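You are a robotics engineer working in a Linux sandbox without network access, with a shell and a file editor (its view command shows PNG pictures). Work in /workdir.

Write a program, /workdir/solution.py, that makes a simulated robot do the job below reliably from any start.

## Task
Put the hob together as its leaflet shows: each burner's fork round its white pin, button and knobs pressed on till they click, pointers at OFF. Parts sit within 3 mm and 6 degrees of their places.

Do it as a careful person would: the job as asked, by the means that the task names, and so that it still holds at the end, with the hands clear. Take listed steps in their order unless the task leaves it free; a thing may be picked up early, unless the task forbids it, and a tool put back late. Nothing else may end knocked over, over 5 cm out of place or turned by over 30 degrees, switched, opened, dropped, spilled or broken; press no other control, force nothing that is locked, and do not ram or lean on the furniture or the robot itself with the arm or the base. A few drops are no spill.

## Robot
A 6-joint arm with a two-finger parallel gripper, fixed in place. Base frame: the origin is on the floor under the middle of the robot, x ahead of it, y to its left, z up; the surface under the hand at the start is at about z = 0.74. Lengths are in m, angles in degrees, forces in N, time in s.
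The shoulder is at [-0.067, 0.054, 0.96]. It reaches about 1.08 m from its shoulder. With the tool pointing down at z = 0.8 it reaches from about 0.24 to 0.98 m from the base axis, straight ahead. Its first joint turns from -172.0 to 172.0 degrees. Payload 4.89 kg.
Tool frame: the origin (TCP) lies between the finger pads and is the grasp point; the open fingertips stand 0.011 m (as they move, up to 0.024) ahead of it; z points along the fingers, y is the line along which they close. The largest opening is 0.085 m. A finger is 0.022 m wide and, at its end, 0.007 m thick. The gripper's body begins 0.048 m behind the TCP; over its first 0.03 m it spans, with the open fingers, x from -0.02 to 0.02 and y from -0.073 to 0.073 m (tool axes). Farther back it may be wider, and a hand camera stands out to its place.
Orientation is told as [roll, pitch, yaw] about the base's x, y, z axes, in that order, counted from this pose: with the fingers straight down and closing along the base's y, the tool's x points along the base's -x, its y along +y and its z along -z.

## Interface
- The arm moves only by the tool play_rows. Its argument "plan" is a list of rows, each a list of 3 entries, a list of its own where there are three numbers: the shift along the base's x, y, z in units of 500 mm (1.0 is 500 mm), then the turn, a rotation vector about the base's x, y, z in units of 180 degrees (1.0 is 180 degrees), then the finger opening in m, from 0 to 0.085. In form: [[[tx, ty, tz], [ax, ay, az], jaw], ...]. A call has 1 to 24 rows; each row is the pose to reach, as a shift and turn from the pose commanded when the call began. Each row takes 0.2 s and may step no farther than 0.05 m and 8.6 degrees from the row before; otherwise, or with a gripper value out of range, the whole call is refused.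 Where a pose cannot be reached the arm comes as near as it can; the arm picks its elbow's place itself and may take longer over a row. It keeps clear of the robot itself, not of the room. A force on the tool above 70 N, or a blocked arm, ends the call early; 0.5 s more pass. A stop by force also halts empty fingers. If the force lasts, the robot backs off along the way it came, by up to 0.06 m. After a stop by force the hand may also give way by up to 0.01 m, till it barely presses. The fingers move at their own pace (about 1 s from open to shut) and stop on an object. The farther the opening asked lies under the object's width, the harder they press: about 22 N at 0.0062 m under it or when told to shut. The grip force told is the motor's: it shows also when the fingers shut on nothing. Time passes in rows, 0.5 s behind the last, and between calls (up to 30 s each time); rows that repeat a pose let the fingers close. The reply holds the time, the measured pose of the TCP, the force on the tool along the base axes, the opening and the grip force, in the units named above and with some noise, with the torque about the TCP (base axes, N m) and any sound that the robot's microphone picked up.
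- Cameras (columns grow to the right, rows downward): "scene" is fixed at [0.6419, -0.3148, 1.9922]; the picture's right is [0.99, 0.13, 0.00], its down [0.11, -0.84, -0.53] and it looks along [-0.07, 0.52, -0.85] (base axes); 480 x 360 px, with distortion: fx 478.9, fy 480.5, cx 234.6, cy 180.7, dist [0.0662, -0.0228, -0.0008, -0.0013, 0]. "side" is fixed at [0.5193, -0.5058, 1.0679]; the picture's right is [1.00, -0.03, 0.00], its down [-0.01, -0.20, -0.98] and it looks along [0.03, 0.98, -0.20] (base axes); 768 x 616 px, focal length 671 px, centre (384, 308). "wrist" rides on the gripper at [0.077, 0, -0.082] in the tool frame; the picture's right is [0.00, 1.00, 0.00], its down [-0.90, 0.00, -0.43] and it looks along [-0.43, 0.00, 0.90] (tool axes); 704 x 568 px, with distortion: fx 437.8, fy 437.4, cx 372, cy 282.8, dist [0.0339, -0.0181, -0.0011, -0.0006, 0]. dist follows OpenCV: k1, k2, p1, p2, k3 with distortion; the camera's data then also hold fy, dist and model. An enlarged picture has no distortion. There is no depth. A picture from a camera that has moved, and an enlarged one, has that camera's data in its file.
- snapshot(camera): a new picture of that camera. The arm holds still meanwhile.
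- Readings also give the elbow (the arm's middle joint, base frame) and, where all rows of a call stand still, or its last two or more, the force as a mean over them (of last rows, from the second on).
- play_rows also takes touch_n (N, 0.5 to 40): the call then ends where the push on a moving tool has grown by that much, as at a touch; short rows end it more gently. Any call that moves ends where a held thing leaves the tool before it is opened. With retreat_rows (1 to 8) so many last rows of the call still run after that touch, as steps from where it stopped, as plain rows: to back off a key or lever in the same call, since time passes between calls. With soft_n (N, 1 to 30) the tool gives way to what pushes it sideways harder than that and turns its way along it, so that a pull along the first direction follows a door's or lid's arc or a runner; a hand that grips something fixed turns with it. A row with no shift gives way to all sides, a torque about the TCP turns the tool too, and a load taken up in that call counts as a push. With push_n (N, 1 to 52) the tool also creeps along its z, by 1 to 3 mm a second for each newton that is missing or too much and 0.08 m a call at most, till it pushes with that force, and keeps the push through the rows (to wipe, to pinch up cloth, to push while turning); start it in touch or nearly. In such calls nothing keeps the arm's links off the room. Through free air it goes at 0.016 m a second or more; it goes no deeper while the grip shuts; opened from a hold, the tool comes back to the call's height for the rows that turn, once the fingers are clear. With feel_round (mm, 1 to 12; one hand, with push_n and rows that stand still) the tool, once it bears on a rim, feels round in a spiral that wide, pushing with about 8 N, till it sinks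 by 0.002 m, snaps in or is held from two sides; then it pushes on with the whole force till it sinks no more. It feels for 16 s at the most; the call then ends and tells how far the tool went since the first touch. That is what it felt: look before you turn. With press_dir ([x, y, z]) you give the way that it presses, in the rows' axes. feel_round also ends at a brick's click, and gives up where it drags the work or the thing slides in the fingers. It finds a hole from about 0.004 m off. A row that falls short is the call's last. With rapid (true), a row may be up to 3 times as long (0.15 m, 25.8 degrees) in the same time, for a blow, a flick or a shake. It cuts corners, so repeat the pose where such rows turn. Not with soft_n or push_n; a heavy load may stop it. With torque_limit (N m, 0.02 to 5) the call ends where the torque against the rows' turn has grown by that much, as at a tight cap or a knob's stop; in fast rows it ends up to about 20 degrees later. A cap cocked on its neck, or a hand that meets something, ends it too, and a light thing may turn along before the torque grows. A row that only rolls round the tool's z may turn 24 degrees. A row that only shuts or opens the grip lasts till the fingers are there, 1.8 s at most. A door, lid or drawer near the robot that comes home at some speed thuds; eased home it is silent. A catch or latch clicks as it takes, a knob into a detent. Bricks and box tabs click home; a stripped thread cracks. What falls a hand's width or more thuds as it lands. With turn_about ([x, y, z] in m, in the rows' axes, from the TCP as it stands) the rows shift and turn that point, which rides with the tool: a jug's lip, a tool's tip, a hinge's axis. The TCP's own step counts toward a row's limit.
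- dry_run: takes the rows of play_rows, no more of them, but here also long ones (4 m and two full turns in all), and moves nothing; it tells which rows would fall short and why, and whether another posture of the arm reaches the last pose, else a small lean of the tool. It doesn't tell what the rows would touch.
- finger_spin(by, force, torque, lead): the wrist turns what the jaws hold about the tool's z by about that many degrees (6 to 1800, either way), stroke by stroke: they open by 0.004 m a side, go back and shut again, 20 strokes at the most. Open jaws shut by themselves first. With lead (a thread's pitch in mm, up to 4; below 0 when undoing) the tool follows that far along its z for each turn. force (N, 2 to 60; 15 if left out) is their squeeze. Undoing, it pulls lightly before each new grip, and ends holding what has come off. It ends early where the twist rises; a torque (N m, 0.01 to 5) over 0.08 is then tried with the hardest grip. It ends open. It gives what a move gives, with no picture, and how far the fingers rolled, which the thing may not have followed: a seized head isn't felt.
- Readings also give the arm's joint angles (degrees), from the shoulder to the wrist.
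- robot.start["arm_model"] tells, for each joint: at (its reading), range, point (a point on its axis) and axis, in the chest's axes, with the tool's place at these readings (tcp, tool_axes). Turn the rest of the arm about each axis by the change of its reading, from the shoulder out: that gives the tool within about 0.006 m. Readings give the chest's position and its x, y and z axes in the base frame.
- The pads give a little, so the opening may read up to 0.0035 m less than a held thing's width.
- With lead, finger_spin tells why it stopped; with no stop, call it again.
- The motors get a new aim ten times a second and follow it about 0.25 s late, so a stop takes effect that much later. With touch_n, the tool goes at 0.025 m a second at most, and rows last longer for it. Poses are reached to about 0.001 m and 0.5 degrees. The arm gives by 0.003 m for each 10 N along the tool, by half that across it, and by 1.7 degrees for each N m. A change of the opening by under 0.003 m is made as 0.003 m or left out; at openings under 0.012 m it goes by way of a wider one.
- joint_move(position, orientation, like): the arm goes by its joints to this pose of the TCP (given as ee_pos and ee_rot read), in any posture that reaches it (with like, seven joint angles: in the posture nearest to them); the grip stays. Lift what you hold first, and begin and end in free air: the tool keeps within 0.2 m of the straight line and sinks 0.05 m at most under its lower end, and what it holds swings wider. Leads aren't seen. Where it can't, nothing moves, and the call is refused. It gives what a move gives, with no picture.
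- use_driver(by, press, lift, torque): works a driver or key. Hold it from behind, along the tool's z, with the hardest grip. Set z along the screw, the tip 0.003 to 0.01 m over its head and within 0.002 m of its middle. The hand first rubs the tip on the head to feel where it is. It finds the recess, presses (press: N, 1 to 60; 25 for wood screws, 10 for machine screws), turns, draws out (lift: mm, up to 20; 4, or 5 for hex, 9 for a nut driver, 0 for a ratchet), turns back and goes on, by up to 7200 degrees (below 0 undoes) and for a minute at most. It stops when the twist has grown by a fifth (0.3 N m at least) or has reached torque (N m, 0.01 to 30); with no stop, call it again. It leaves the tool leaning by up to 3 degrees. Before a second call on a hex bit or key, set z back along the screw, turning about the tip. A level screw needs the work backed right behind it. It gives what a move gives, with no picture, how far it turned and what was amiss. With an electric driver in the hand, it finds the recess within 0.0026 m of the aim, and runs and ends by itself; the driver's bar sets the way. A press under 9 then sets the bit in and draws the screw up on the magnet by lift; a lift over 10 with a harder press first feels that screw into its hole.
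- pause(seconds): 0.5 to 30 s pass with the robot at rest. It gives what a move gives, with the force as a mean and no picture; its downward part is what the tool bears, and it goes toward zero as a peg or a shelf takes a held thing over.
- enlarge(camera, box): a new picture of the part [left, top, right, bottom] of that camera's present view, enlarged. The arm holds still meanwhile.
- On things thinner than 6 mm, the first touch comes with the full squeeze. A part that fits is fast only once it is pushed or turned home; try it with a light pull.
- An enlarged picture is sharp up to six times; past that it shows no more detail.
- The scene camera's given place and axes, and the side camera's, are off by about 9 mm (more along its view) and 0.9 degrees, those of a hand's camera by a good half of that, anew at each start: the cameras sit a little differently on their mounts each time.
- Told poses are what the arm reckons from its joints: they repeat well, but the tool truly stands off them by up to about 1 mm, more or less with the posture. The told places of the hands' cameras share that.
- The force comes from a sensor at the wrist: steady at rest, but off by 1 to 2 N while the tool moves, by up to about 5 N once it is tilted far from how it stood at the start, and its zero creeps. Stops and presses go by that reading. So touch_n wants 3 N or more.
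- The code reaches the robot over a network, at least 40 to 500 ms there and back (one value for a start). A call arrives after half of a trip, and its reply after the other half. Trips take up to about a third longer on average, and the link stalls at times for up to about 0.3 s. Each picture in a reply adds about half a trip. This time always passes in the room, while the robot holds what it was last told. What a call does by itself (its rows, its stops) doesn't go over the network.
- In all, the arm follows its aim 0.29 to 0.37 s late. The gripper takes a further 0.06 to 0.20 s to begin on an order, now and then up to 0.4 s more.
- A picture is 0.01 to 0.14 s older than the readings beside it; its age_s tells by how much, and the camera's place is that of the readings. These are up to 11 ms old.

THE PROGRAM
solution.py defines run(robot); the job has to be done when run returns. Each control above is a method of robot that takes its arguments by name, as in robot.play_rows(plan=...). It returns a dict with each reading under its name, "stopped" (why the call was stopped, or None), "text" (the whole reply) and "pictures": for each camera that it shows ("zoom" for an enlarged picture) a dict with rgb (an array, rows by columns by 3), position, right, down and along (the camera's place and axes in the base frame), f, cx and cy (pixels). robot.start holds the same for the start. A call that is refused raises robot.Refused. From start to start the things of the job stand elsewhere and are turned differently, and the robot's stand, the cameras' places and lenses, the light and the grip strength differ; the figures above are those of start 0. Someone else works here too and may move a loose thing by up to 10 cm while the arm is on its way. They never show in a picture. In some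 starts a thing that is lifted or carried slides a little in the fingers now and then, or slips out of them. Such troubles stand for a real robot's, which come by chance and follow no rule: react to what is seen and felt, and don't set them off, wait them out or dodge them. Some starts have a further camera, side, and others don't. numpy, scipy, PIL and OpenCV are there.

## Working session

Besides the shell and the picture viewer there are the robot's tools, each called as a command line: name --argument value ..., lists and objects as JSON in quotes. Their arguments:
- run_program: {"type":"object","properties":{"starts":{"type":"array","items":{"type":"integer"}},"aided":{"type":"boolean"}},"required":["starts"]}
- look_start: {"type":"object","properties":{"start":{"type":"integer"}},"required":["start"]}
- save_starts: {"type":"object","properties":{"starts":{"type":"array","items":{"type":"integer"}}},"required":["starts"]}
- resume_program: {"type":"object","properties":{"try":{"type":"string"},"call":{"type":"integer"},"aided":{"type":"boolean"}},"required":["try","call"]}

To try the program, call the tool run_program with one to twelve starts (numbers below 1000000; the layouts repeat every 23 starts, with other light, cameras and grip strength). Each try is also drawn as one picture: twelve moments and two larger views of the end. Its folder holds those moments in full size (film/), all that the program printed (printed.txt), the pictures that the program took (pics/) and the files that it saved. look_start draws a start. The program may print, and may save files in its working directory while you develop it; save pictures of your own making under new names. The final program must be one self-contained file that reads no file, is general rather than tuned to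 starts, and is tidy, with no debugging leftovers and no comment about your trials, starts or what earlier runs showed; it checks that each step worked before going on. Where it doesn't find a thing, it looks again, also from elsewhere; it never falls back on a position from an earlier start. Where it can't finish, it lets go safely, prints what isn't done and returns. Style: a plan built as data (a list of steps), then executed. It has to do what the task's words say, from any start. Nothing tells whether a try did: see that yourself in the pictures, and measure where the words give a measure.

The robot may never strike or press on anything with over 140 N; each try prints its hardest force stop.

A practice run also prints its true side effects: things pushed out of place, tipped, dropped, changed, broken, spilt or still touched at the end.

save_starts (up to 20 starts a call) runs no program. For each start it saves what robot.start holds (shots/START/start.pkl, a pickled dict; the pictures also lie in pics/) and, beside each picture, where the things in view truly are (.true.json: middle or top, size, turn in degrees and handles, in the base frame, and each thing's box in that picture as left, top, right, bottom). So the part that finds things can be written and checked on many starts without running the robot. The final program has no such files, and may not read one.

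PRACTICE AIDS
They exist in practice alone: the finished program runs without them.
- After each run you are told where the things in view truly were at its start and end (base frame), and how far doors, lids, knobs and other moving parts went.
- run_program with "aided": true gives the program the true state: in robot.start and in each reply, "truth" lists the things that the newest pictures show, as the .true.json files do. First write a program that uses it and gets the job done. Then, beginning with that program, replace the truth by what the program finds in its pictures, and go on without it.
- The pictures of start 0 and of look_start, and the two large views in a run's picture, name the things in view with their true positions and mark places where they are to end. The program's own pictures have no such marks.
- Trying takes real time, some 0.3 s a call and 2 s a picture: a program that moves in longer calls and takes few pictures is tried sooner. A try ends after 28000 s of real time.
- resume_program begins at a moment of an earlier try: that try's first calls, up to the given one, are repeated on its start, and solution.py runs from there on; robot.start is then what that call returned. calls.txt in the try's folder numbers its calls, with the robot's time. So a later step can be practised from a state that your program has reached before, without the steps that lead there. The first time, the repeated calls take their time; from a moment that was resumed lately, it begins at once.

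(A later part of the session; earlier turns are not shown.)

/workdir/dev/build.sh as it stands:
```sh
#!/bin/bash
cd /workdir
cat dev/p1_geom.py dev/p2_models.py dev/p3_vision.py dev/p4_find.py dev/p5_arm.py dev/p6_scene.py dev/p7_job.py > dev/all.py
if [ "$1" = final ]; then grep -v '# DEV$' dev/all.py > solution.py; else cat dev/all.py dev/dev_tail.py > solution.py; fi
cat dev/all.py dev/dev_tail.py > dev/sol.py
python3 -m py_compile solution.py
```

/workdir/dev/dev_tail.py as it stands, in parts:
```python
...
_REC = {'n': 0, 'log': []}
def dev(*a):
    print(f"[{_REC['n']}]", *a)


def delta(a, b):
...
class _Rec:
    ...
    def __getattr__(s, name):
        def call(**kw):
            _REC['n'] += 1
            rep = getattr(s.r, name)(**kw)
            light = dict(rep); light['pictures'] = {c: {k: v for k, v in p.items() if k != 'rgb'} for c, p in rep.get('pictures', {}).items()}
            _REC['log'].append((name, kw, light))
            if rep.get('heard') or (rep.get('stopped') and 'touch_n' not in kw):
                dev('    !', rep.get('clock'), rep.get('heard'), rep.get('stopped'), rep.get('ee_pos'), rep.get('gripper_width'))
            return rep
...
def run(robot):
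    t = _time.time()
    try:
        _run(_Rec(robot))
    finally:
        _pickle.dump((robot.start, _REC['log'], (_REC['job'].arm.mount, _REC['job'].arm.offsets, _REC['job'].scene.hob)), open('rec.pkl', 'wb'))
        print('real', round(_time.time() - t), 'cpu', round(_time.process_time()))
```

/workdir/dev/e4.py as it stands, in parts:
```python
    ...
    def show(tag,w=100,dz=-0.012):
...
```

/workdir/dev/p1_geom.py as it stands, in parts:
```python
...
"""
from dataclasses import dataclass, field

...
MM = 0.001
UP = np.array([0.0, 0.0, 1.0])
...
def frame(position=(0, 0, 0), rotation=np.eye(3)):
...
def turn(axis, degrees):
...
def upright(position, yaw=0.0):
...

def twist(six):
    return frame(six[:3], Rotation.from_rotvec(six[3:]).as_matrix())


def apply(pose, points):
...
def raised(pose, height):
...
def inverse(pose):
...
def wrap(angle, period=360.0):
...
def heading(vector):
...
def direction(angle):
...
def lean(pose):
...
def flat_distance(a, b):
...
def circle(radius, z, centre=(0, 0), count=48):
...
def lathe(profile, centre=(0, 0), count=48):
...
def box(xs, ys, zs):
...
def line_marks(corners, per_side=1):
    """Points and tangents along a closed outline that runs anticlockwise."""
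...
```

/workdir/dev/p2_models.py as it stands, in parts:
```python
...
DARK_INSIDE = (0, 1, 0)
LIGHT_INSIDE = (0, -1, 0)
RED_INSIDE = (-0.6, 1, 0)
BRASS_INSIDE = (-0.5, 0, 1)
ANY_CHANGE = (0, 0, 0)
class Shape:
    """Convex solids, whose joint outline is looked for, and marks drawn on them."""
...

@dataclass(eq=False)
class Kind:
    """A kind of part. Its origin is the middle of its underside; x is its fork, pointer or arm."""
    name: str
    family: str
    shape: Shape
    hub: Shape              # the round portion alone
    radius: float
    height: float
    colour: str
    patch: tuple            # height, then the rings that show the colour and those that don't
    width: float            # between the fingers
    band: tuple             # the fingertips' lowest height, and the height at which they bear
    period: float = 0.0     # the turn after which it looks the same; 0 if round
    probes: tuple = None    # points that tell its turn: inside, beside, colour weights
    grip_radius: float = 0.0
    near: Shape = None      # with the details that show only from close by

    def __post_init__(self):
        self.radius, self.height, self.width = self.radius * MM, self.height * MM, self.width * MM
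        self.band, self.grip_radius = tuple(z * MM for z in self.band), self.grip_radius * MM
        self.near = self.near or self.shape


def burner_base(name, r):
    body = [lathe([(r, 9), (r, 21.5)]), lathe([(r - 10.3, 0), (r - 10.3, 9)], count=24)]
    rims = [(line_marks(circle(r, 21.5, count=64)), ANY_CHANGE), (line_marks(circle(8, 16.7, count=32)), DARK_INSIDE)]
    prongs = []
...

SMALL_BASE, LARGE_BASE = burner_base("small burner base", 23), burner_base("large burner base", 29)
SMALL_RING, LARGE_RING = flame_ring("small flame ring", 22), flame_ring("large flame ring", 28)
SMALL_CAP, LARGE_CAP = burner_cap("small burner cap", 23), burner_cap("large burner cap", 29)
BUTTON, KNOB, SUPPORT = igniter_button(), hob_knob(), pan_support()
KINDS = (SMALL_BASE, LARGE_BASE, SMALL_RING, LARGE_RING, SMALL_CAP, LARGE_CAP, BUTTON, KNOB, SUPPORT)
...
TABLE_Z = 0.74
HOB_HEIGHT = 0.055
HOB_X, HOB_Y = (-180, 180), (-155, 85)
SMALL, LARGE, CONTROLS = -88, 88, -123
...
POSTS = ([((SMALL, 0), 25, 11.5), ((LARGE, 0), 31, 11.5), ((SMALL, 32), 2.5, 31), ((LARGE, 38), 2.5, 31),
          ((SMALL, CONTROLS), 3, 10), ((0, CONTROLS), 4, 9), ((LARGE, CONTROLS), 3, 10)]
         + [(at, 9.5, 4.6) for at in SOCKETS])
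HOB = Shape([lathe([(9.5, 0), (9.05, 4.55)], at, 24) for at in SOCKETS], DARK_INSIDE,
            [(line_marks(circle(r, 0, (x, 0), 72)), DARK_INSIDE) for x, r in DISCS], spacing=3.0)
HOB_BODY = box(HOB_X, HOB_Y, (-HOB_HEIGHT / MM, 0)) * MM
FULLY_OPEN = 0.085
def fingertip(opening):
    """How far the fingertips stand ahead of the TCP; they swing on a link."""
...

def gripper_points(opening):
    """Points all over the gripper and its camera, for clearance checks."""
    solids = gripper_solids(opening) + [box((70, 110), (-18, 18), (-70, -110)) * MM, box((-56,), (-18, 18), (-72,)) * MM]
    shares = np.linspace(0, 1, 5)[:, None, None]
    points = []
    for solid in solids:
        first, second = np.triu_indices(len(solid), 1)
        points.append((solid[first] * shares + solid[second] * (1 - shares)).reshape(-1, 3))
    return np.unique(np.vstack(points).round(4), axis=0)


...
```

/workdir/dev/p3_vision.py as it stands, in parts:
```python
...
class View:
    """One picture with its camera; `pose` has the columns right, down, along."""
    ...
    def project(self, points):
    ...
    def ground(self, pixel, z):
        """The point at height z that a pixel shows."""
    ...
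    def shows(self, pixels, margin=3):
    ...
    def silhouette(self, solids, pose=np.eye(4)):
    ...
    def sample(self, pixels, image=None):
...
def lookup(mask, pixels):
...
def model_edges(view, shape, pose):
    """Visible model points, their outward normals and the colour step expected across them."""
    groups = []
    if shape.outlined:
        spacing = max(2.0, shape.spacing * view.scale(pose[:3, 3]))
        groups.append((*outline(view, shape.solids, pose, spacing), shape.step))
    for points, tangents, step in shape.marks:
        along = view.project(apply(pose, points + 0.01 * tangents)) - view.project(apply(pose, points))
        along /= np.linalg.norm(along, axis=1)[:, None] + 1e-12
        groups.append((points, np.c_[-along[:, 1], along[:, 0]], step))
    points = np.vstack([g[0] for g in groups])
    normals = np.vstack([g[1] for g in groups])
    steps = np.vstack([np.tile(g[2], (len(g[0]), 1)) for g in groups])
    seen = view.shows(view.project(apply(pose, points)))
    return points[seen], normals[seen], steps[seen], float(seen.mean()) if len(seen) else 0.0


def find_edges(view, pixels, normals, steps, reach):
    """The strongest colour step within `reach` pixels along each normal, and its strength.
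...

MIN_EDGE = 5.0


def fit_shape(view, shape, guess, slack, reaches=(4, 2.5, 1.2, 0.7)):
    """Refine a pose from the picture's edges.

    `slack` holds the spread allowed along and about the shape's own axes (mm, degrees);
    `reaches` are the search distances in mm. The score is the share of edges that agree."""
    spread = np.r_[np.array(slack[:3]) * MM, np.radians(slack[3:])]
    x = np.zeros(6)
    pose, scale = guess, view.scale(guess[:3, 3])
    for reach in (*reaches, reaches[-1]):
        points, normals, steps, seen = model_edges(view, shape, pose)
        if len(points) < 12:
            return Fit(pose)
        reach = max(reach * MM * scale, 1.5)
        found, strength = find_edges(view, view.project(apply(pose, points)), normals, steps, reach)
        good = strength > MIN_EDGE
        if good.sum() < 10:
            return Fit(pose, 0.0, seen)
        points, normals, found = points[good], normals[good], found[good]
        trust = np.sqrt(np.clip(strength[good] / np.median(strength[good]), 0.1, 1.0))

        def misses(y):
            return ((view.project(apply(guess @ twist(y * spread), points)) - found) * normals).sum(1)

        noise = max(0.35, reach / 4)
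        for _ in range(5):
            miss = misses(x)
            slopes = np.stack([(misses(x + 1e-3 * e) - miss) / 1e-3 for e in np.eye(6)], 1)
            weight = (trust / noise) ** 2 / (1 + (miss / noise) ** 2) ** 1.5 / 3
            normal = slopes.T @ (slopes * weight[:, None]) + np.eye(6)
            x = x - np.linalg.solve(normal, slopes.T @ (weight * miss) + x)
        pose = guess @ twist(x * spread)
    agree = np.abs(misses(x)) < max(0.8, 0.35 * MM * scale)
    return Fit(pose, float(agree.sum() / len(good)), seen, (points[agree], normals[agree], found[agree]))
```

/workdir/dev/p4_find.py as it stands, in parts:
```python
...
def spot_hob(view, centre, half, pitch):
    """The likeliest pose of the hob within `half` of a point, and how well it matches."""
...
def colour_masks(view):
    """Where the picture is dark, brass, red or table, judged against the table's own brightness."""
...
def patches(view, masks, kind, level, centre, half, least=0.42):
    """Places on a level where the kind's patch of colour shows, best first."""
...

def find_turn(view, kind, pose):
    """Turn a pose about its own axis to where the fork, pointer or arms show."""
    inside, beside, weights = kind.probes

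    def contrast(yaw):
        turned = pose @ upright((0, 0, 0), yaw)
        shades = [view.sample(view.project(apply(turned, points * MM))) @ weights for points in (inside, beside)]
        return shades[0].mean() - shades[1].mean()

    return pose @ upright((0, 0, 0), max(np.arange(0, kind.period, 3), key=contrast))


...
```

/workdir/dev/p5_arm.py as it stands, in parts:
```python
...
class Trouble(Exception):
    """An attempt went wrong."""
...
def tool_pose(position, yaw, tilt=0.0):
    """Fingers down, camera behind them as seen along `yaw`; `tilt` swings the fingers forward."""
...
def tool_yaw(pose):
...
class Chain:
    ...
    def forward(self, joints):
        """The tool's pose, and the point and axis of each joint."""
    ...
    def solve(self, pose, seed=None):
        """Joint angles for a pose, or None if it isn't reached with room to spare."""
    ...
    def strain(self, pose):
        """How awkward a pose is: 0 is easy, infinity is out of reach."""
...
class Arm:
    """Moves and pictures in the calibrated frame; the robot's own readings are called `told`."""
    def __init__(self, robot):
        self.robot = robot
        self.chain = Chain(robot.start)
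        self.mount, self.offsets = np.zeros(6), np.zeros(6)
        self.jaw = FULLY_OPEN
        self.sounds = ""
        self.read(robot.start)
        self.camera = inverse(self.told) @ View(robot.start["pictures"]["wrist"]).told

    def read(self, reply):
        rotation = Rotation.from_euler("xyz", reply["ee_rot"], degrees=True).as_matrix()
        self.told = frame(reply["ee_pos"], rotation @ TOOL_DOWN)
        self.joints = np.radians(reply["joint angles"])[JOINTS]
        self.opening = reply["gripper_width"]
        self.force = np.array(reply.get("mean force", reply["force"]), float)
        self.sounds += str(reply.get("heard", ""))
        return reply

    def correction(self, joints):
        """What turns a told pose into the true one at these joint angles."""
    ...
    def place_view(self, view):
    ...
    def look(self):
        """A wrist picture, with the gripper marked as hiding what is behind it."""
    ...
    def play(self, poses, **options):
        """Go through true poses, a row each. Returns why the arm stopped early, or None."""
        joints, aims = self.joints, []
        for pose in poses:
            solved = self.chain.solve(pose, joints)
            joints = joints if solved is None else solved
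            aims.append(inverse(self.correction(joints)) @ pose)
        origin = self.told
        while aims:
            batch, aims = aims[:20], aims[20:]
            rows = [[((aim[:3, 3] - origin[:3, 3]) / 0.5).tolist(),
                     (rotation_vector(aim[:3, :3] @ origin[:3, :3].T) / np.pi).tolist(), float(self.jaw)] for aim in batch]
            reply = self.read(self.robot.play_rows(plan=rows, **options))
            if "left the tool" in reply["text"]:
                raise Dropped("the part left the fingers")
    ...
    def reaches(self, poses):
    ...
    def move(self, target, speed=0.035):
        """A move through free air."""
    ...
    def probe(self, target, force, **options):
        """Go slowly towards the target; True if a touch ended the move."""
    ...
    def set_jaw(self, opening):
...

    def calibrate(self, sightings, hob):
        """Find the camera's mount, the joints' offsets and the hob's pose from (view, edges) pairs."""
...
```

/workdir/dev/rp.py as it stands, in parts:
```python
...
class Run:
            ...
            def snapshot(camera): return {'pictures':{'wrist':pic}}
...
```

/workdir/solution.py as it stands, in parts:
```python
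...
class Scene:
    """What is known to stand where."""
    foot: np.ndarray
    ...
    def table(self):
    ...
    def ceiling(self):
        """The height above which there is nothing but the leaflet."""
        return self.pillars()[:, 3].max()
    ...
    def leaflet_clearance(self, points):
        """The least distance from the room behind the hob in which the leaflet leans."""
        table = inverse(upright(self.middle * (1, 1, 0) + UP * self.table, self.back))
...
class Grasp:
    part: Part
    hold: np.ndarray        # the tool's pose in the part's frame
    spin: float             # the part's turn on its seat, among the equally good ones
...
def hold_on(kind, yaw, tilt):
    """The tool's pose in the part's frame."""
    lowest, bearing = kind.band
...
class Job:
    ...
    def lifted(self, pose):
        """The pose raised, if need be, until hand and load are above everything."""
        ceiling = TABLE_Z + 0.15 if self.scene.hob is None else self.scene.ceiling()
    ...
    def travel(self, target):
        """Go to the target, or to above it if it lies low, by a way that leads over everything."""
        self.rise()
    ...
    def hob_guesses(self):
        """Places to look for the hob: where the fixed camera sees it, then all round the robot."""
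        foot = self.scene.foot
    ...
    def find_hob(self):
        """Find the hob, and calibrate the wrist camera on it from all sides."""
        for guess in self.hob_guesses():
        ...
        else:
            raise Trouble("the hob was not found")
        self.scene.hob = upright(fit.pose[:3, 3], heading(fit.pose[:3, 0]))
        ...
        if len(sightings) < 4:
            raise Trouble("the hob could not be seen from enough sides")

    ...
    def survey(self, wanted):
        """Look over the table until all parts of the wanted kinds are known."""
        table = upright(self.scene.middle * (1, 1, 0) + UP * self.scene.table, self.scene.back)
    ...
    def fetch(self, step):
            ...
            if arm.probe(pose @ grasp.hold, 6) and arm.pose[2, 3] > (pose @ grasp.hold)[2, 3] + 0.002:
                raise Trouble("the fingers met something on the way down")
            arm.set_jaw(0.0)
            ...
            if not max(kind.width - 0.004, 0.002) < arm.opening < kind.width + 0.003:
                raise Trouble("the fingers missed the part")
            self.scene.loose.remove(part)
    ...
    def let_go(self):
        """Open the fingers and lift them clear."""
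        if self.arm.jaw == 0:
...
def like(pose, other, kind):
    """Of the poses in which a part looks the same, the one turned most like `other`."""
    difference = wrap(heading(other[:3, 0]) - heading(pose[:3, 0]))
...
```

View /tmp/a.png

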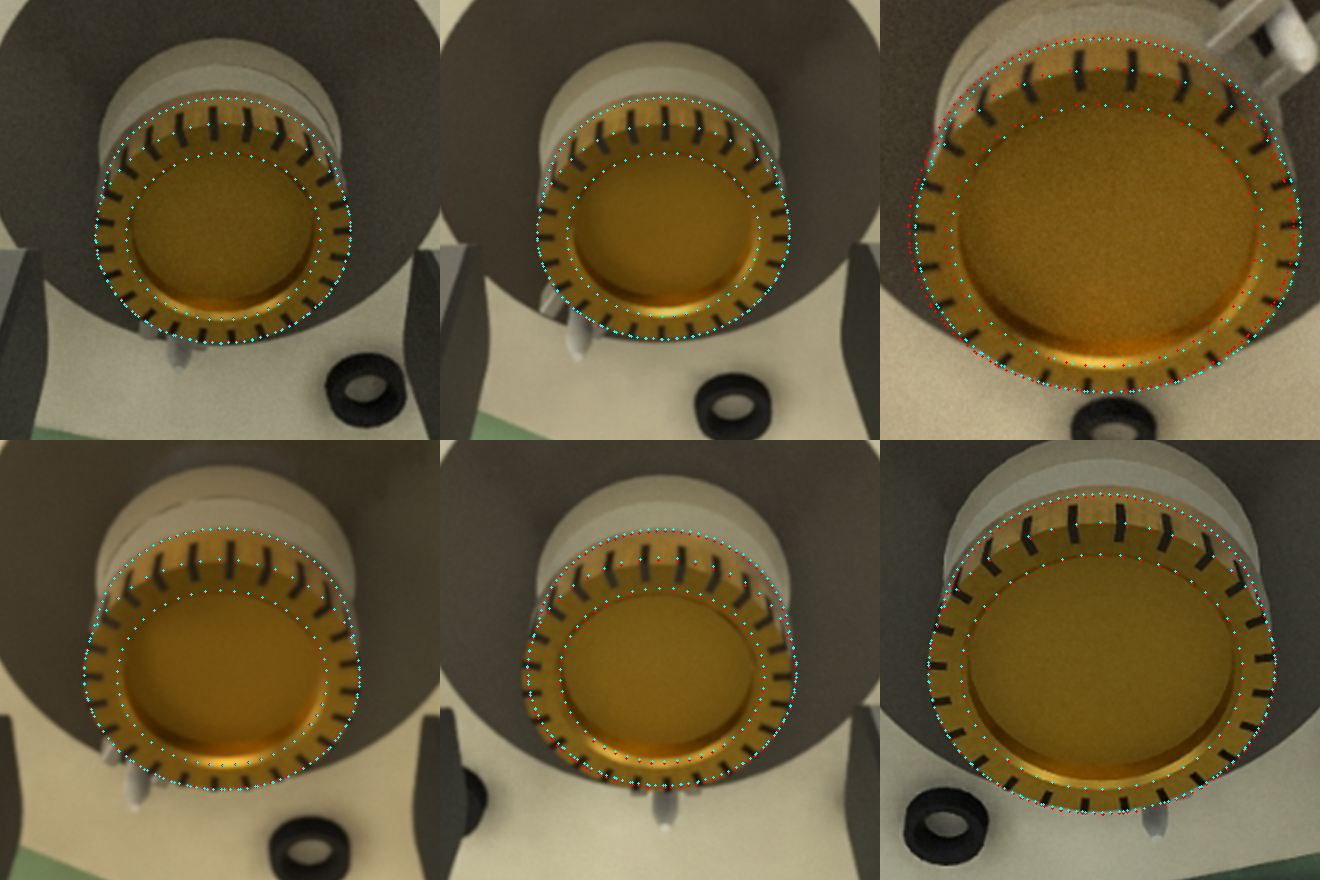

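```bash
cd /workdir; cp -r dev dev_v1; python3 - <<'EOF'
def sub(f,a,b):
    s=open(f).read(); assert a in s,(f,a); open(f,'w').write(s.replace(a,b))
def between(f,a,b,new):
    s=open(f).read(); i=s.index(a); j=s.index(b,i) if b else len(s); open(f,'w').write(s[:i]+new+s[j:])
f='dev/p2_models.py'
between(f,'@dataclass(eq=False)\nclass Kind','SMALL_BASE, LARGE_BASE =','''class Grip:
    """A way to hold a part: the width between the fingers, the fingertips' lowest height, the height
    and radius at which they bear, and the hand's possible yaws."""

    def __init__(self, width, lowest, bearing, yaws, radius=0.0, most_tilt=21, drawback=0.0):
        self.width, self.lowest, self.bearing, self.radius = width * MM, lowest * MM, bearing * MM, radius * MM
        self.yaws, self.most_tilt, self.drawback = yaws, most_tilt, drawback


@dataclass(eq=False)
class Kind:
    """A kind of part. Its origin is the middle of its underside; x is its fork, pointer or arm."""
    name: str
    radius: float
    height: float
    shape: Shape
    colour: str
    patch: tuple            # height, then the rings that show the colour and those that don't
    grips: list
    hub: Shape = None       # the round portion alone
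    near: Shape = None      # with the details that show only from close by
    period: float = 0.0     # the turn after which it looks the same; 0 if round
    probes: tuple = None    # points that tell its turn: inside, beside, colour weights

    def __post_init__(self):
        self.radius, self.height = self.radius * MM, self.height * MM
        self.hub, self.near = self.hub or self.shape, self.near or self.shape
        self.centre = UP * self.height / 2
        self.points = np.vstack(self.shape.solids)


def burner_base(name, r):
    body = [lathe([(r, 9), (r, 21.5)]), lathe([(r - 10.3, 0), (r - 10.3, 9)], count=24)]
    rims = [(line_marks(circle(r, 21.5, count=64)), ANY_CHANGE), (line_marks(circle(8, 16.7, count=32)), DARK_INSIDE)]
    prongs = []
    for a, b in ((3.85, 7), (-7, -3.85)):
        points, tangents = line_marks([(r + 5, a, 16.5), (r + 13.7, a, 16.5), (r + 13.7, b, 16.5), (r + 5, b, 16.5)], 5)
        keep = points[:, 0] > r + 5.1
        prongs.append(((points[keep], tangents[keep]), ANY_CHANGE))
    fork = box((r - 2, r + 14), (-7, 7), (9, 16.5))
    along = (r + 7, r + 9, r + 11, r + 13)
    probes = box(along, (-5.4, 5.4), (16.5,)), box(along, (-10.5, 0, 10.5), (16.5,)), (1, -0.6, 0)
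    grip = Grip(2 * r, 11, 16.5, [a + b for a in (0, 180) for b in range(-36, 37, 12)])
    return Kind(name, r, 21.5, Shape(body + [fork], None, rims + prongs), "dark", (17, [(0, 7)], [(10, 16)]), [grip],
                hub=Shape(body, None, rims), period=360, probes=probes)


def flame_ring(name, r):
    body = [lathe([(r, 4.75), (r, 16)])]
    return Kind(name, r, 16, Shape(body, BRASS_INSIDE), "brass", (12, [(0, r - 2)], [(r + 3, r + 7)]),
                [Grip(2 * r, 6.3, 11, [0])],
                near=Shape(body, BRASS_INSIDE, [(line_marks(circle(r, 16, count=72)), ANY_CHANGE)], spacing=2.0))


def burner_cap(name, r):
    body = [lathe([(r, 4), (r, 11.4), (0.7 * r, 12.5), (0.3 * r, 13.3)])]
    return Kind(name, r, 13.5, Shape(body, DARK_INSIDE), "dark", (9, [(r - 12, r - 1)], [(r + 3, r + 8)]),
                [Grip(2 * r, 3, 7.7, [0])],
                near=Shape(body, ANY_CHANGE, [(line_marks(circle(r, 11.4, count=96)), DARK_INSIDE)], spacing=2.5))


def igniter_button():
    shape = Shape([lathe([(10, 0), (10, 15), (8, 17)], count=32)], RED_INSIDE, spacing=1.0)
    return Kind("igniter button", 10, 17, shape, "red", (9, [(0, 9)], [(15, 20)]), [Grip(20, 4, 9.5, [0])])


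def hob_knob():
    disc = lathe([(17.55, 0), (17.55, 10.4), (16, 12)])
    bar = np.vstack([box((-15.5 + a, 15.5 - a), (-5.9 + b, 5.9 - b), (12, 27.4 - c))
                     for a, b, c in ((0, 1.5, 1.5), (1.5, 0, 1.5), (1.5, 1.5, 0), (0.65, 0.65, 0.65))])
    pointer = line_marks([(14, 0, 27.4), (0.9, 3.8, 27.4), (0.9, -3.8, 27.4)], 8)
    probes = box((3, 5, 7, 9), (-1, 1), (27.4,)), box((-9, -5, -2), (-2, 2), (27.4,)), (0, 1, 0)
    grips = [Grip(12.7, 13, 20, [0, 180]), Grip(35, 3, 7, range(0, 360, 30), most_tilt=14, drawback=3)]
    return Kind("knob", 17.5, 27.4, Shape([disc, bar], DARK_INSIDE, [(pointer, LIGHT_INSIDE)]), "dark",
                (8, [(0, 16)], [(23, 29)]), grips, hub=Shape([disc], DARK_INSIDE), period=360, probes=probes)


def pan_support():
    count = 36
    rims = lathe([(66, 9.7), (66, 19.7), (74.2, 9.7), (74.2, 19.7)], count=count).reshape(4, count, 3)
    ring = [np.vstack([rims[:, k], rims[:, (k + 1) % count]]) for k in range(count)]
    arm = [box((26.3, 74.2), (-2.7, 2.7), (44.3, 52.3)), box((65.8, 74.2), (-2.7, 2.7), (19.7, 52.3)),
           lathe([(3.2, 0), (4.2, 1), (4.2, 9.7)], (70, 0), 12)]
    quarters = [turn("z", 90 * k).T for k in range(4)]
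    along = np.arange(30, 62, 4)
    probes = (np.vstack([box(along, (0,), (48,)) @ q for q in quarters]),
              np.vstack([box(along, (-12, 12), (48,)) @ q for q in quarters]), (0, -1, 0))
    shape = Shape(ring + [solid @ q for q in quarters for solid in arm], DARK_INSIDE, spacing=3.5)
    return Kind("pan support", 74.2, 52.3, shape, "dark", (15, [(67, 73)], [(54, 60), (81, 86)]),
                [Grip(5.6, 34, 48.3, [0, 180], radius=41, most_tilt=42)],
                hub=Shape(ring, DARK_INSIDE, spacing=3.5), period=90, probes=probes)


''')
between(f,'@dataclass(eq=False)\nclass Step',None,'''@dataclass(eq=False)
class Step:
    label: str
    kind: Kind
    seat: tuple             # x, y, z (mm) and turn of the part in the hob's frame
    lead_in: float          # mm above the seat at which the part is still free
    pushes: tuple = (5, 12)  # N, tried one after another until the part is home
    clicks: bool = False

    def place(self, hob):
        return hob @ upright(np.array(self.seat[:3]) * MM, self.seat[3])


PLAN = [
    Step("small burner base", SMALL_BASE, (SMALL, 0, 0, 90), 22),
    Step("large burner base", LARGE_BASE, (LARGE, 0, 0, 90), 22),
    Step("small flame ring", SMALL_RING, (SMALL, 0, 17, 0), 5),
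    Step("large flame ring", LARGE_RING, (LARGE, 0, 17, 0), 5),
    Step("small burner cap", SMALL_CAP, (SMALL, 0, 28.6, 0), 5),
    Step("large burner cap", LARGE_CAP, (LARGE, 0, 28.6, 0), 5),
    Step("igniter button", BUTTON, (0, CONTROLS, -0.5, 0), 10, (5, 10, 14), clicks=True),
    Step("left knob", KNOB, (SMALL, CONTROLS, 0, 90), 10, (5, 12, 20, 30), clicks=True),
    Step("right knob", KNOB, (LARGE, CONTROLS, 0, 90), 10, (5, 12, 20, 30), clicks=True),
    Step("pan support of the small burner", SUPPORT, (SMALL, 0, 0, 45), 5),
    Step("pan support of the large burner", SUPPORT, (LARGE, 0, 0, 45), 5),
]
''')
f='dev/p3_vision.py'
sub(f,'''    for points, tangents, step in shape.marks:
''','''    for points, tangents, step in shape.marks:
''')
between(f,'@dataclass\nclass Fit',None,'''MIN_EDGE = 5.0


class Match:
    """A shape's edges in one picture, each paired with the picture's edge within `reach` mm of it."""

    def __init__(self, view, shape, pose, reach):
        points, normals, steps, self.seen = model_edges(view, shape, pose)
        scale = view.scale(pose[:3, 3]) * MM
        reach = max(reach * scale, 1.5)
        found, strength = np.zeros((0, 2)), np.zeros(0)
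        if len(points):
            found, strength = find_edges(view, view.project(apply(pose, points)), normals, steps, reach)
        good = strength > MIN_EDGE
        self.view, self.sought = view, len(points)
        self.points, self.normals, self.found = points[good], normals[good], found[good]
        self.trust = np.clip(strength[good] / np.median(strength[good]), 0.1, 1.0) if good.any() else np.zeros(0)
        self.noise, self.tolerance = max(0.35, reach / 4), max(0.8, 0.35 * scale)

    def misses(self, pose):
        """Pixels between the model's edges and the picture's."""
        return ((self.view.project(apply(pose, self.points)) - self.found) * self.normals).sum(1)

    def keep_agreeing(self, pose):
        agree = np.abs(self.misses(pose)) < self.tolerance
        self.points, self.normals, self.found = self.points[agree], self.normals[agree], self.found[agree]
        return int(agree.sum())


@dataclass
class Fit:
    pose: np.ndarray
    score: float = 0.0      # the share of the visible edges that agree with the pictures
    seen: float = 0.0       # the share of the edges that are visible
    matches: list = None


def fit_shape(views, shape, guess, slack, reaches, about=None):
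    """Refine a pose from the edges in pictures.

    `slack` holds the spread allowed (mm, degrees) along and about the axes of `about`, by default
    the shape's own; `reaches` are the search distances in mm, from coarse to fine."""
    spread = np.r_[np.array(slack[:3]) * MM, np.radians(slack[3:])]
    about = guess if about is None else about
    rest = inverse(about) @ guess

    def misses(y):
        moved = about @ twist(y * spread) @ rest
        return np.concatenate([match.misses(moved) for match in matches])

    x, pose = np.zeros(6), guess
    for reach in (*reaches, reaches[-1]):
        matches = [Match(view, shape, pose, reach) for view in views]
        seen = float(np.mean([match.seen for match in matches]))
        trust = np.concatenate([match.trust for match in matches])
        if len(trust) < 10:
            return Fit(pose, 0.0, seen)
        noise = np.concatenate([np.full(len(match.trust), match.noise) for match in matches])
        miss = misses(x)
        slopes = np.stack([(misses(x + 1e-3 * e) - miss) / 1e-3 for e in np.eye(6)], 1)
        for _ in range(5):
            weight = trust / noise ** 2 / (1 + (miss / noise) ** 2) ** 1.5 / 3
            normal = slopes.T @ (slopes * weight[:, None]) + np.eye(6)
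            x = x - np.linalg.solve(normal, slopes.T @ (weight * miss) + x)
            miss = misses(x)
        pose = about @ twist(x * spread) @ rest
    score = sum(match.keep_agreeing(pose) for match in matches) / sum(match.sought for match in matches)
    return Fit(pose, score, seen, matches)


def best_fit(fits):
    return max(fits, key=lambda fit: fit.score)

''')
f='dev/p4_find.py'
between(f,'def find_turn',None,'''def find_turn(views, kind, pose):
    """Turn a pose about its own axis to where the fork, pointer or arms show."""
    inside, beside, weights = kind.probes

    def shade(points, yaw):
        places = apply(pose @ spun(yaw), points * MM)
        return np.mean([view.sample(view.project(places)) @ weights for view in views])

    return pose @ spun(max(np.arange(0, kind.period, 3), key=lambda yaw: shade(inside, yaw) - shade(beside, yaw)))


FLAT = (6, 6, 0.4, 0.2, 0.2, 8)
FREE = (5, 5, 5, 8, 8, 8)


def fit_part(views, kind, guess, slack):
    """Fit a part of unknown turn near a guessed place."""
    fit = fit_shape(views, kind.hub, guess, slack, (5, 3, 1.5))
    if fit.score < 0.25:
        return fit
    start = find_turn(views, kind, fit.pose) if kind.period else fit.pose
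    return fit_shape(views, kind.shape, start, slack, (2.5, 1.5, 0.8))


def census(view, level):
    """The parts that lie flat on the table in a picture, as (kind, fit)."""
    masks = colour_masks(view)
    height = view.pose[2, 3] - level
    centre, half = view.ground(view.centre, level), min(1.15 * height + 0.05, 0.6)
    rated = []
    for kind in KINDS:
        for at in patches(view, masks, kind, level, centre, half):
            around = view.project(at + circle(kind.radius + 0.012, kind.height / 2))
            shown = view.shows(around)
            if shown.mean() < 0.4 or lookup(masks["table"], around[shown]).mean() < 0.3:
                continue
            fit = fit_part([view], kind, upright(at), FLAT)
            if fit.score > 0.55 and fit.seen > 0.5:
                rated.append((fit.score + 0.2 * (kind is LARGE_BASE), kind, fit))
    found = []
    for _, kind, fit in sorted(rated, key=lambda entry: -entry[0]):
        if all(flat_distance(fit.pose, f.pose) > 0.6 * min(kind.radius + k.radius, 0.04) for k, f in found):
            found.append((kind, fit))
    return found


BINS = 8


def edge_maps(view, radius):
    """For each of BINS directions, whether an edge across it lies within `radius` pixels."""
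    smooth = cv2.GaussianBlur(view.rgb, (0, 0), 1.0)
    dx, dy = (cv2.Sobel(smooth, cv2.CV_32F, a, 1 - a) for a in (1, 0))
    edges = (cv2.Canny(dx.astype(np.int16), dy.astype(np.int16), 14, 28, L2gradient=True) > 0) & (view.hidden == 0)
    angle = np.degrees(np.arctan2(2 * (dx * dy).sum(2), (dx * dx - dy * dy).sum(2))) / 2
    disc = cv2.getStructuringElement(cv2.MORPH_ELLIPSE, (2 * radius + 1,) * 2)
    return [cv2.dilate((edges & (abs(wrap(angle - k * 180 / BINS, 180)) < 20)).astype(np.uint8), disc)
            for k in range(BINS)]


def attitudes(most_lean, step):
    """Rotations that spread a part's axis evenly over all directions up to a lean."""
    rotations = []
    for tip in np.arange(0, most_lean + 1, step):
        for way in np.linspace(0, 360, max(1, round(360 * np.sin(np.radians(tip)) / step)), endpoint=False):
            rotations.append(turn("z", way) @ turn("y", tip))
    return rotations


def search(views, kind, middle, half, depth, most_lean):
    """Likely poses of a part, however it lies, whose centre is in a box round `middle`; best first.

    The pictures' edges vote in a grid of space, and the part's edges are slid through that grid."""
    pitch = 2.5 * MM
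    size = (2 * np.array([half, half, depth]) / pitch).astype(int) + 1
    rim = int(np.hypot(kind.radius, kind.height / 2) / pitch) + 2
    cells = np.stack(np.meshgrid(*[np.arange(-rim, n + rim, dtype=np.float32) for n in size], indexing="ij"), -1)
    corner = middle - (half, half, depth)
    votes = []
    for view in views:
        pixels = view.project(corner + cells * pitch)
        votes.append([lookup(edges, pixels) for edges in edge_maps(view, round(1.6 * MM * view.scale(middle)))])
    rated = []
    for rotation in attitudes(most_lean, 15 if kind.radius < 0.04 else 8):
        pose = frame(middle - rotation @ kind.centre, rotation)
        total, count = np.zeros(size, np.uint8), 1
        for view, vote in zip(views, votes):
            points, normals, _, _ = model_edges(view, kind.hub, pose)
            chosen = np.unique(np.linspace(0, len(points) - 1, min(len(points), 60)).astype(int))
            offsets = np.rint((points[chosen] - kind.centre) @ rotation.T / pitch).astype(int) + rim
            bins = np.rint(np.arctan2(normals[chosen, 1], normals[chosen, 0]) / np.pi * BINS).astype(int) % BINS
            for (x, y, z), k in zip(offsets, bins):
                total += vote[k][x:x + size[0], y:y + size[1], z:z + size[2]]
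            count += len(chosen)
        for _ in range(3):
            cell = np.array(np.unravel_index(total.argmax(), size))
            rated.append((total.max() / count, frame(corner + cell * pitch - rotation @ kind.centre, rotation)))
            total[tuple(slice(max(0, c - 4), c + 5) for c in cell)] = 0
    poses = []
    for _, pose in sorted(rated, key=lambda entry: -entry[0]):
        if sum(np.linalg.norm(apply(pose, kind.centre) - apply(p, kind.centre)) < 0.008 for p in poses) < 5:
            poses.append(pose)
    return poses[:24]
''')
sub('dev/p1_geom.py','def twist(six)','def spun(yaw):\n    return upright((0, 0, 0), yaw)\n\n\ndef twist(six)')
sub('dev/p1_geom.py','Rotation.from_rotvec(six[3:]).as_matrix()','cv2.Rodrigues(np.asarray(six[3:], float))[0]')
f='dev/p5_arm.py'
sub(f,'''        self.sounds = ""
        self.read''','''        self.least_opening = -1.0       # below this the fingers have lost what they held
        self.clicked = False
        self.read''')
sub(f,'''        self.force = np.array(reply.get("mean force", reply["force"]), float)
        self.sounds += str(reply.get("heard", ""))
''','''        self.force = np.array(reply.get("mean force", reply["force"]), float)  # DEV
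        for sound in re.findall("snap|click|pop", str(reply.get("heard", ""))):
            self.clicked = sound != "pop"
''')
sub('dev/p1_geom.py','from dataclasses','import re\nfrom dataclasses')
sub(f,'''if "left the tool" in reply["text"]:''','''if "left the tool" in reply["text"] or self.opening < self.least_opening:''')
between(f,'    def calibrate',None,'''    def calibrate(self, matches, hob):
        """Find the camera's mount, the joints' offsets and the hob's pose from the hob's edges in pictures."""
        spread = np.r_[[5 * MM] * 3, np.radians([0.6] * 3), np.radians([0.3] * 5)]
        joints = matches[0].view.joints
        tool = self.chain.forward(joints)[0][:3, 3]

        def adopt(x):
            self.mount, self.offsets = x[:6] * spread[:6], np.r_[x[6:11] * spread[6:], 0.0]
            for match in matches:
                self.place_view(match.view)
            return upright(hob[:3, 3] + x[11:14] * MM, heading(hob[:3, 0]) + x[14])

        def misses(x):
            pose = adopt(x)
            drift = apply(self.correction(joints), tool) - tool
            priors = [x[:11], drift / MM, [(pose[2, 3] - TABLE_Z - HOB_HEIGHT) / (2 * MM)]]
            return np.concatenate([match.misses(pose) for match in matches] + priors)

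        start = np.r_[np.r_[self.mount, self.offsets[:5]] / spread, np.zeros(4)]
        return adopt(least_squares(misses, start, max_nfev=25).x)

''')
EOF
cat > dev/p6_scene.py <<'EOF'

# ------------------------------------------------------------------- scene

@dataclass(eq=False)
class Part:
    kind: Kind
    pose: np.ndarray

    @property
    def centre(self):
        return apply(self.pose, self.kind.centre)

    def hide(self, view):
        """Mark what the part covers in a picture."""
        view.hidden = view.hidden | cv2.dilate(view.silhouette(self.kind.shape.solids, self.pose), np.ones((5, 5)))

    def pillars(self):
        """Upright cylinders that enclose the part: x, y, radius, top."""
        kind = self.kind
        rows = [(*self.centre[:2], kind.radius, apply(self.pose, kind.points)[:, 2].max())]
        if kind in (SMALL_BASE, LARGE_BASE):
            x, y, z = apply(self.pose, (kind.radius + 0.007, 0, 0.0165))
            rows.append((x, y, 0.009, z))
        return rows


def like(pose, other, kind):
    """Of the poses in which a part looks the same, the one turned most like `other`."""
    difference = heading(pose[:3, :3].T @ other[:3, 0])
    return pose @ spun(difference - wrap(difference, kind.period) if kind.period else difference)


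class Scene:
    """What is known to stand where."""

    def __init__(self, foot, hob):
        self.hob = hob
        self.loose = []         # parts
        self.fitted = []        # steps
        self.spots = []         # parts as they lay on the table before they were picked up
        self.table = hob[2, 3] - HOB_HEIGHT
        middle = apply(hob, HOB_BODY.mean(0))
        bearing = heading(middle - foot)
        # The bench frame: on the table under the hob, with x leading away from the robot to the leaflet.
        self.bench = upright(np.r_[middle[:2], self.table], bearing + wrap(heading(hob[:3, 0]) - bearing, 90))
        self.leaflet_foot = apply(inverse(self.bench) @ hob, HOB_BODY)[:, 0].max()

    def on_hob(self, point, margin=0.0):
        x, y, _ = apply(inverse(self.hob), point) / MM
        return abs(x) < HOB_X[1] + margin / MM and HOB_Y[0] - margin / MM < y < HOB_Y[1] + margin / MM

    def lies_flat(self, part):
        return lean(part.pose) < 4 and abs(part.pose[2, 3] - self.table) < 0.003

    def seated(self, step):
        return Part(step.kind, step.place(self.hob))

    def parts(self):
        return self.loose + [self.seated(step) for step in self.fitted]

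    def above(self, step):
        """The fitted steps that rest on, or reach over, a step's part."""
        return [other for other in PLAN[PLAN.index(step) + 1:] if other in self.fitted and other.seat[:2] == step.seat[:2]]

    def pillars(self, skip=None):
        """Everything but the hob's body as upright cylinders."""
        posts = [(*apply(self.hob, np.r_[at, 0] * MM)[:2], r * MM, self.hob[2, 3] + h * MM) for at, r, h in POSTS]
        return np.array(posts + [row for part in self.parts() if part is not skip for row in part.pillars()])

    def ceiling(self):
        """The height above which there is nothing but the leaflet."""
        return self.pillars()[:, 3].max()

    def clearance(self, points, pillars):
        """The least distance of the points from the hob's body and the pillars; 0 if they touch the table."""
        if points[:, 2].min() < self.table + 0.001:
            return 0.0
        aside = np.linalg.norm(points[:, None, :2] - pillars[:, :2], axis=2) - pillars[:, 2]
        above = points[:, 2, None] - pillars[:, 3]
        local = apply(inverse(self.hob), points)
        outside = np.maximum(HOB_BODY.min(0) - local, local - HOB_BODY.max(0))
        return min(np.hypot(np.maximum(aside, 0), np.maximum(above, 0)).min(),
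                   np.linalg.norm(np.maximum(outside, 0), axis=1).min())

    def leaflet_clearance(self, points):
        """The least distance from the room behind the hob in which the leaflet leans."""
        depth, side, height = apply(inverse(self.bench), points).T
        return np.max([(self.leaflet_foot - depth) * 0.92 + height * 0.39, np.abs(side) - 0.27, height - 0.28], 0).min()

    def update(self, view):
        """Take in the parts that a picture shows on the table, and forget those that have gone from it."""
        view = copy.copy(view)
        view.hidden = view.hidden | view.silhouette([HOB_BODY], self.hob)
        for part in self.parts():
            if not self.lies_flat(part):
                part.hide(view)
        seen = []
        for kind, fit in census(view, self.table):
            known = [part for part in self.loose if part.kind is kind and flat_distance(part.pose, fit.pose) < 0.015]
            if known and self.lies_flat(known[0]):
                known[0].pose = like(fit.pose, known[0].pose, kind)
            if not self.on_hob(fit.pose[:3, 3]):
                seen.append(known[0] if known else Part(kind, fit.pose))
        kept = []
        for part in self.loose:
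            rim = view.project(apply(part.pose, circle(part.kind.radius + 0.004, part.kind.height / 2)))
            replaced = any(flat_distance(part.pose, other.pose) < 0.015 for other in seen)
            if part not in seen and not (self.lies_flat(part) and (replaced or view.shows(rim).mean() > 0.9)):
                kept.append(part)
        self.loose = []
        for part in seen + kept:
            if part.kind in self.missing():
                self.loose.append(part)

    def missing(self):
        """The kinds of which a part is neither fitted nor known to lie somewhere."""
        return [kind for kind in KINDS
                if sum(thing.kind is kind for thing in self.loose + self.fitted) < sum(step.kind is kind for step in PLAN)]

    def free_spot(self, kind):
        """The roomiest of the places from which a part of about this size was taken."""
        pillars = self.pillars()

        def merit(spot):
            room = np.min(np.linalg.norm(pillars[:, :2] - spot.centre[:2], axis=1) - pillars[:, 2]) - kind.radius
            return min(room, 0.04) - 10 * max(0.0, kind.radius - spot.kind.radius - 0.007) + 0.002 * (spot.kind is kind)

        return upright(max(self.spots, key=merit).pose[:3, 3] * (1, 1, 0) + UP * self.table)

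EOF
sed -i 's/^import re$/import copy\nimport re/; s/from dataclasses import dataclass, field/from dataclasses import dataclass/' dev/p1_geom.py
cat > dev/p7_job.py <<'EOF'

# ------------------------------------------------------------------ grasps

CARRY_ROOM = 0.02
BLOCKED = 30.0      # the cost from which on a pose is not used


@dataclass
class Grasp:
    part: Part
    cost: float = np.inf
    grip: Grip = None
    opening: float = 0.0        # of the fingers, while they come and go
    hold: np.ndarray = None     # the tool's pose in the part's frame
    spin: float = 0.0           # the part's turn on its seat, among the equally good ones


def hold_on(grip, yaw, tilt):
    """The tool's pose in the part's frame."""
    sine, cosine = np.sin(np.radians(abs(tilt))), np.cos(np.radians(tilt))
    depth = min(0.008, (grip.bearing - grip.lowest - 0.009 * sine) / cosine)
    return tool_pose((grip.radius, 0, grip.bearing), yaw, tilt) @ frame((0, 0, depth - fingertip(grip.width)))


class Planner:
    """Rates tool poses by the nearness of other things and by the strain on the arm."""

    def __init__(self, scene, chain, part=None):
        self.scene, self.chain = scene, chain
        self.pillars, self.top = scene.pillars(part), scene.ceiling() + CARRY_ROOM

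    def cost(self, place, hold, opening, on_seat=False):
        pose, pillars = place @ hold, self.pillars
        if on_seat:
            pillars = pillars[np.linalg.norm(pillars[:, :2] - place[:2, 3], axis=1) > 0.005]
        cloud = apply(pose, gripper_points(opening))
        room = self.scene.clearance(cloud, pillars)
        cost = 4 * max(0.0, 1 - room / 0.012) ** 2 + BLOCKED * (room < 0.001)
        cost += 5 * np.clip(1 - self.scene.leaflet_clearance(cloud) / 0.025, 0, 3) + self.chain.strain(pose)
        return cost if np.isinf(cost) else cost + 0.3 * self.chain.strain(raised(pose, self.top - place[2, 3]))

    def grasp(self, part, seat=None):
        """The cheapest way to hold a part where it lies, and on its seat if one is given."""
        same = np.arange(0, 360, part.kind.period or 15)
        choices = [(grip.drawback + tight + abs(tilt) / 14 + abs(wrap(yaw, 180)) / 120, grip, spare, yaw, tilt)
                   for grip in part.kind.grips for spare, tight in ((0.012, 0.0), (0.005, 3.0))
                   for yaw in grip.yaws for tilt in range(-grip.most_tilt, grip.most_tilt + 1, 7)]
        best = Grasp(part)
        for cost, grip, spare, yaw, tilt in sorted(choices, key=lambda choice: choice[0]):
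            if cost >= best.cost:
                break
            hold, opening = hold_on(grip, yaw, tilt), grip.width + spare
            fetch, first = min((self.cost(part.pose @ spun(a), hold, opening), a) for a in same)
            if cost + fetch >= best.cost:
                continue
            put, second = (0, 0) if seat is None else min((self.cost(seat @ spun(a), hold, opening, True), a) for a in same)
            if cost + fetch + put < best.cost:
                best = Grasp(part, cost + fetch + put, grip, opening, spun(first) @ hold, second - first)
        return best


# --------------------------------------------------------------------- job

SETBACKS = 8        # allowed for any one step
NUDGES = [(0, 0), (0, 0), (1.3, 0), (-1.3, 0), (0, 1.3), (0, -1.3)]     # mm, for one try at a seat after another


class Job:
    def __init__(self, robot):
        self.robot = robot
        self.arm = Arm(robot)
        self.foot = self.arm.chain.foot
        self.scene = None
        self.grasp = None       # by which a part is held
        self.in_hand = None     # the held part's pose in the tool frame
        self.lost = []          # kinds of part to look for, each with the place where it last was
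        self.disturbed = False  # whether something may have fallen on the fitted parts

    # ---- getting about

    def held(self, hand):
        return Part(self.grasp.part.kind, hand @ self.in_hand)

    def lifted(self, pose):
        """The pose raised, if need be, until hand and load are above everything."""
        points = apply(pose, gripper_points(round(self.arm.opening, 3)))
        if self.grasp:
            points = np.vstack([points, apply(pose @ self.in_hand, self.grasp.part.kind.points)])
        ceiling = self.scene.ceiling() if self.scene else TABLE_Z + 0.15
        return raised(pose, max(0.0, ceiling + CARRY_ROOM - points[:, 2].min()))

    def rise(self):
        here = self.arm.pose
        above = self.lifted(here)
        if above[2, 3] > here[2, 3] + 0.004:
            self.arm.move(above, 0.018)

    def travel(self, target, opening=FULLY_OPEN):
        """Go to the target, or to above it if it lies low, by a way that leads over everything."""
        self.rise()
        if not self.grasp:
            self.arm.jaw = opening
        self.arm.move(self.lifted(target), 0.03 if self.grasp else 0.045)

    def bearing(self, point):
        return heading(point - self.foot)

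    def look_at(self, point, yaw, distance, tilt=0.0):
        """A picture of a point, or None; the hand stays nearer to the robot if it has to."""
        inward = direction(self.bearing(point) + 180)
        camera = tool_pose((0, 0, 0), yaw, tilt) @ self.arm.camera
        for back in np.arange(0, 0.8 * distance, 0.025):
            pose = self.lifted(tool_pose(point + back * inward - distance * camera[:3, 2] - camera[:3, 3], yaw, tilt))
            clear = not self.scene or self.scene.leaflet_clearance(apply(pose, gripper_points(FULLY_OPEN))) > 0.01
            if clear and self.arm.chain.strain(pose) < 1.6:
                self.travel(pose)
                return self.arm.look()
        return None

    def look_round(self, point, distance):
        """Pictures of a point from one side after another."""
        for swing, tilt in ((0, 12), (75, 0), (-75, 0), (30, 25), (-30, 25)):
            view = self.look_at(point, self.bearing(point) + swing, distance, tilt)
            if view:
                yield view

    # ---- the hob

    def hob_guesses(self):
        """Places to look for the hob: where the fixed camera sees it, then all round the robot."""
        pose, _ = spot_hob(View(self.robot.snapshot(camera="scene")["pictures"]["scene"]), self.foot, 1.1, 0.007)
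        if pose is not None:
            yield pose[:3, 3]
        first = self.bearing(self.arm.pose[:3, 3])
        for swing in (0, 30, -30, 60, -60, 90, -90):
            yield self.foot + 0.75 * direction(first + swing) + UP * (TABLE_Z + HOB_HEIGHT)

    def sight_hob(self, guesses):
        """Look at one place after another until a picture shows the hob; returns its fit."""
        for guess in guesses:
            view = self.look_at(guess, self.bearing(guess), 0.40)
            pose, match = spot_hob(view, guess, 0.3, 0.004) if view else (None, 0.0)
            if match > 0.3:
                fit = fit_shape([view], HOB, pose, (8, 8, 8, 1, 1, 2), (9, 6, 3, 1.5, 1))
                dev('sight', round(match, 2), round(fit.score, 2), round(fit.seen, 2))  # DEV
                if fit.score > 0.5 and fit.seen > 0.45:
                    return fit
        raise Trouble("the hob was not found")

    def find_hob(self):
        """Find the hob, and calibrate the wrist camera on it from all sides."""
        self.scene = None
        fit = self.sight_hob(self.hob_guesses())
        hob, matches = upright(fit.pose[:3, 3], heading(fit.pose[:3, 0])), fit.matches
        self.scene = Scene(self.foot, hob)
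        for swing, tilt in ((0, 25), (-75, 15), (-90, -12), (-30, -15), (75, 15), (90, -12), (140, 0), (20, 0)):
            view = self.look_at(hob[:3, 3], self.bearing(hob[:3, 3]) + swing, 0.33, tilt)
            fit = view and fit_shape([view], HOB, hob, (6, 6, 6, 1, 1, 1), (14, 9, 5, 2.5, 1.2, 0.8))
            dev('calib', swing, tilt, fit and (round(fit.score, 2), round(fit.seen, 2)))  # DEV
            if fit and fit.score > 0.6 and fit.seen > 0.4:
                matches += fit.matches
                hob = self.arm.calibrate(matches, hob)
        dev('mount', self.arm.mount[:3] / MM, np.degrees(self.arm.mount[3:]), 'offsets', np.degrees(self.arm.offsets), 'hob', hob[:3, 3] / MM, heading(hob[:3, 0]), 'res', np.array([np.median(np.abs(m.misses(hob))) for m in matches]))  # DEV
        self.scene = Scene(self.foot, hob) if len(matches) > 4 else None
        if not self.scene:
            raise Trouble("the hob could not be seen from enough sides")

    def track_hob(self, view):
        """The hob's pose as this picture shows it, which is the best to aim by from here; None if it has moved."""
        view = copy.copy(view)
        for part in self.scene.parts() + ([self.held(view.hand)] if self.grasp else []):
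            part.hide(view)
        fit = fit_shape([view], HOB, self.scene.hob, (0.6, 0.6, 0.4, 0.08, 0.08, 0.1), (2, 1, 0.7))
        dev('  hob', round(fit.score, 2), round(fit.seen, 2), delta(self.scene.hob, fit.pose))  # DEV
        if fit.seen < 0.05:
            return self.scene.hob
        return fit.pose if fit.score > 0.5 else None

    def find_hob_again(self):
        old = self.scene.hob
        fit = self.sight_hob([old[:3, 3] + 0.08 * direction(a) * (a > 0) for a in (0, 120, 240, 360)])
        level = upright(np.r_[fit.pose[:2, 3], old[2, 3]], heading(fit.pose[:3, 0]))
        views = list(islice(self.look_round(level[:3, 3], 0.3), 3))
        self.scene.hob = fit_shape(views, HOB, level, (4, 4, 0.01, 0.001, 0.001, 2), (5, 2.5, 1.2, 0.8)).pose
        dev('hob again', delta(old, self.scene.hob))  # DEV

    # ---- finding the parts

    def survey(self, wanted):
        """Look over the table until all parts of the wanted kinds are known."""
        bench = self.scene.bench
        for depth, side, swing in ((-0.03, -0.35, 0), (-0.13, 0, 0), (-0.03, 0.35, 0),
                                   (-0.12, 0.22, 35), (0.12, 0.4, -20), (-0.1, 0.55, 0),
                                   (-0.12, -0.22, -35), (0.12, -0.4, 20), (-0.1, -0.55, 0),
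                                   (-0.2, 0, 70), (0.05, -0.25, 60), (0.05, 0.25, -60)):
            if not set(wanted) & set(self.scene.missing()):
                return
            view = self.look_at(apply(bench, (depth, side, 0)), heading(bench[:3, 0]) + swing, 0.42, -8)
            if view:
                self.scene.update(view)
                dev('survey', depth, side, 'missing', [k.name for k in self.scene.missing()])  # DEV

    def search_round(self, kind, point):
        """Look for a part round a point: flat on the table first, then lying anyhow. True if it is found."""
        scene = self.scene
        by_hob = scene.on_hob(point, 0.05)
        middle = np.r_[point[:2], scene.table + (0.06 if by_hob else 0.03)]
        views = []
        for view in islice(self.look_round(middle, 0.3), 3):
            views.append(view)
            scene.update(view)
            if kind not in scene.missing():
                return True
        if len(views) < 2:
            return False
        fits = [fit_part(views, kind, guess, FREE) for guess in search(views, kind, middle, 0.1, 0.055, 60 if kind is SUPPORT else 180)]
        fits = [fit for fit in fits if fit.score > 0.45 and fit.seen > 0.5 and all(
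            np.linalg.norm(apply(fit.pose, kind.centre) - other.centre) > 0.006 for other in scene.parts())]
        dev('  search', kind.name, [(round(f.score, 2), round(lean(f.pose)), (apply(f.pose, kind.centre) / MM).round()) for f in sorted(fits, key=lambda f: -f.score)[:4]])  # DEV
        if fits:
            scene.loose.append(Part(kind, best_fit(fits).pose))
        return bool(fits)

    def find(self, kind, point=None):
        """Find a part that is missing: where it last was, on the table, on the hob, round the hob."""
        if point is not None and self.search_round(kind, point):
            return
        self.survey([kind])
        for x, y in ((SMALL, -35), (LARGE, -35)):
            if kind not in self.scene.missing() or self.search_round(kind, apply(self.scene.hob, (x * MM, y * MM, 0))):
                return
        raise Trouble(f"the {kind.name} was not found")

    def lose(self, part):
        """Note that a part is no longer where it was known to be."""
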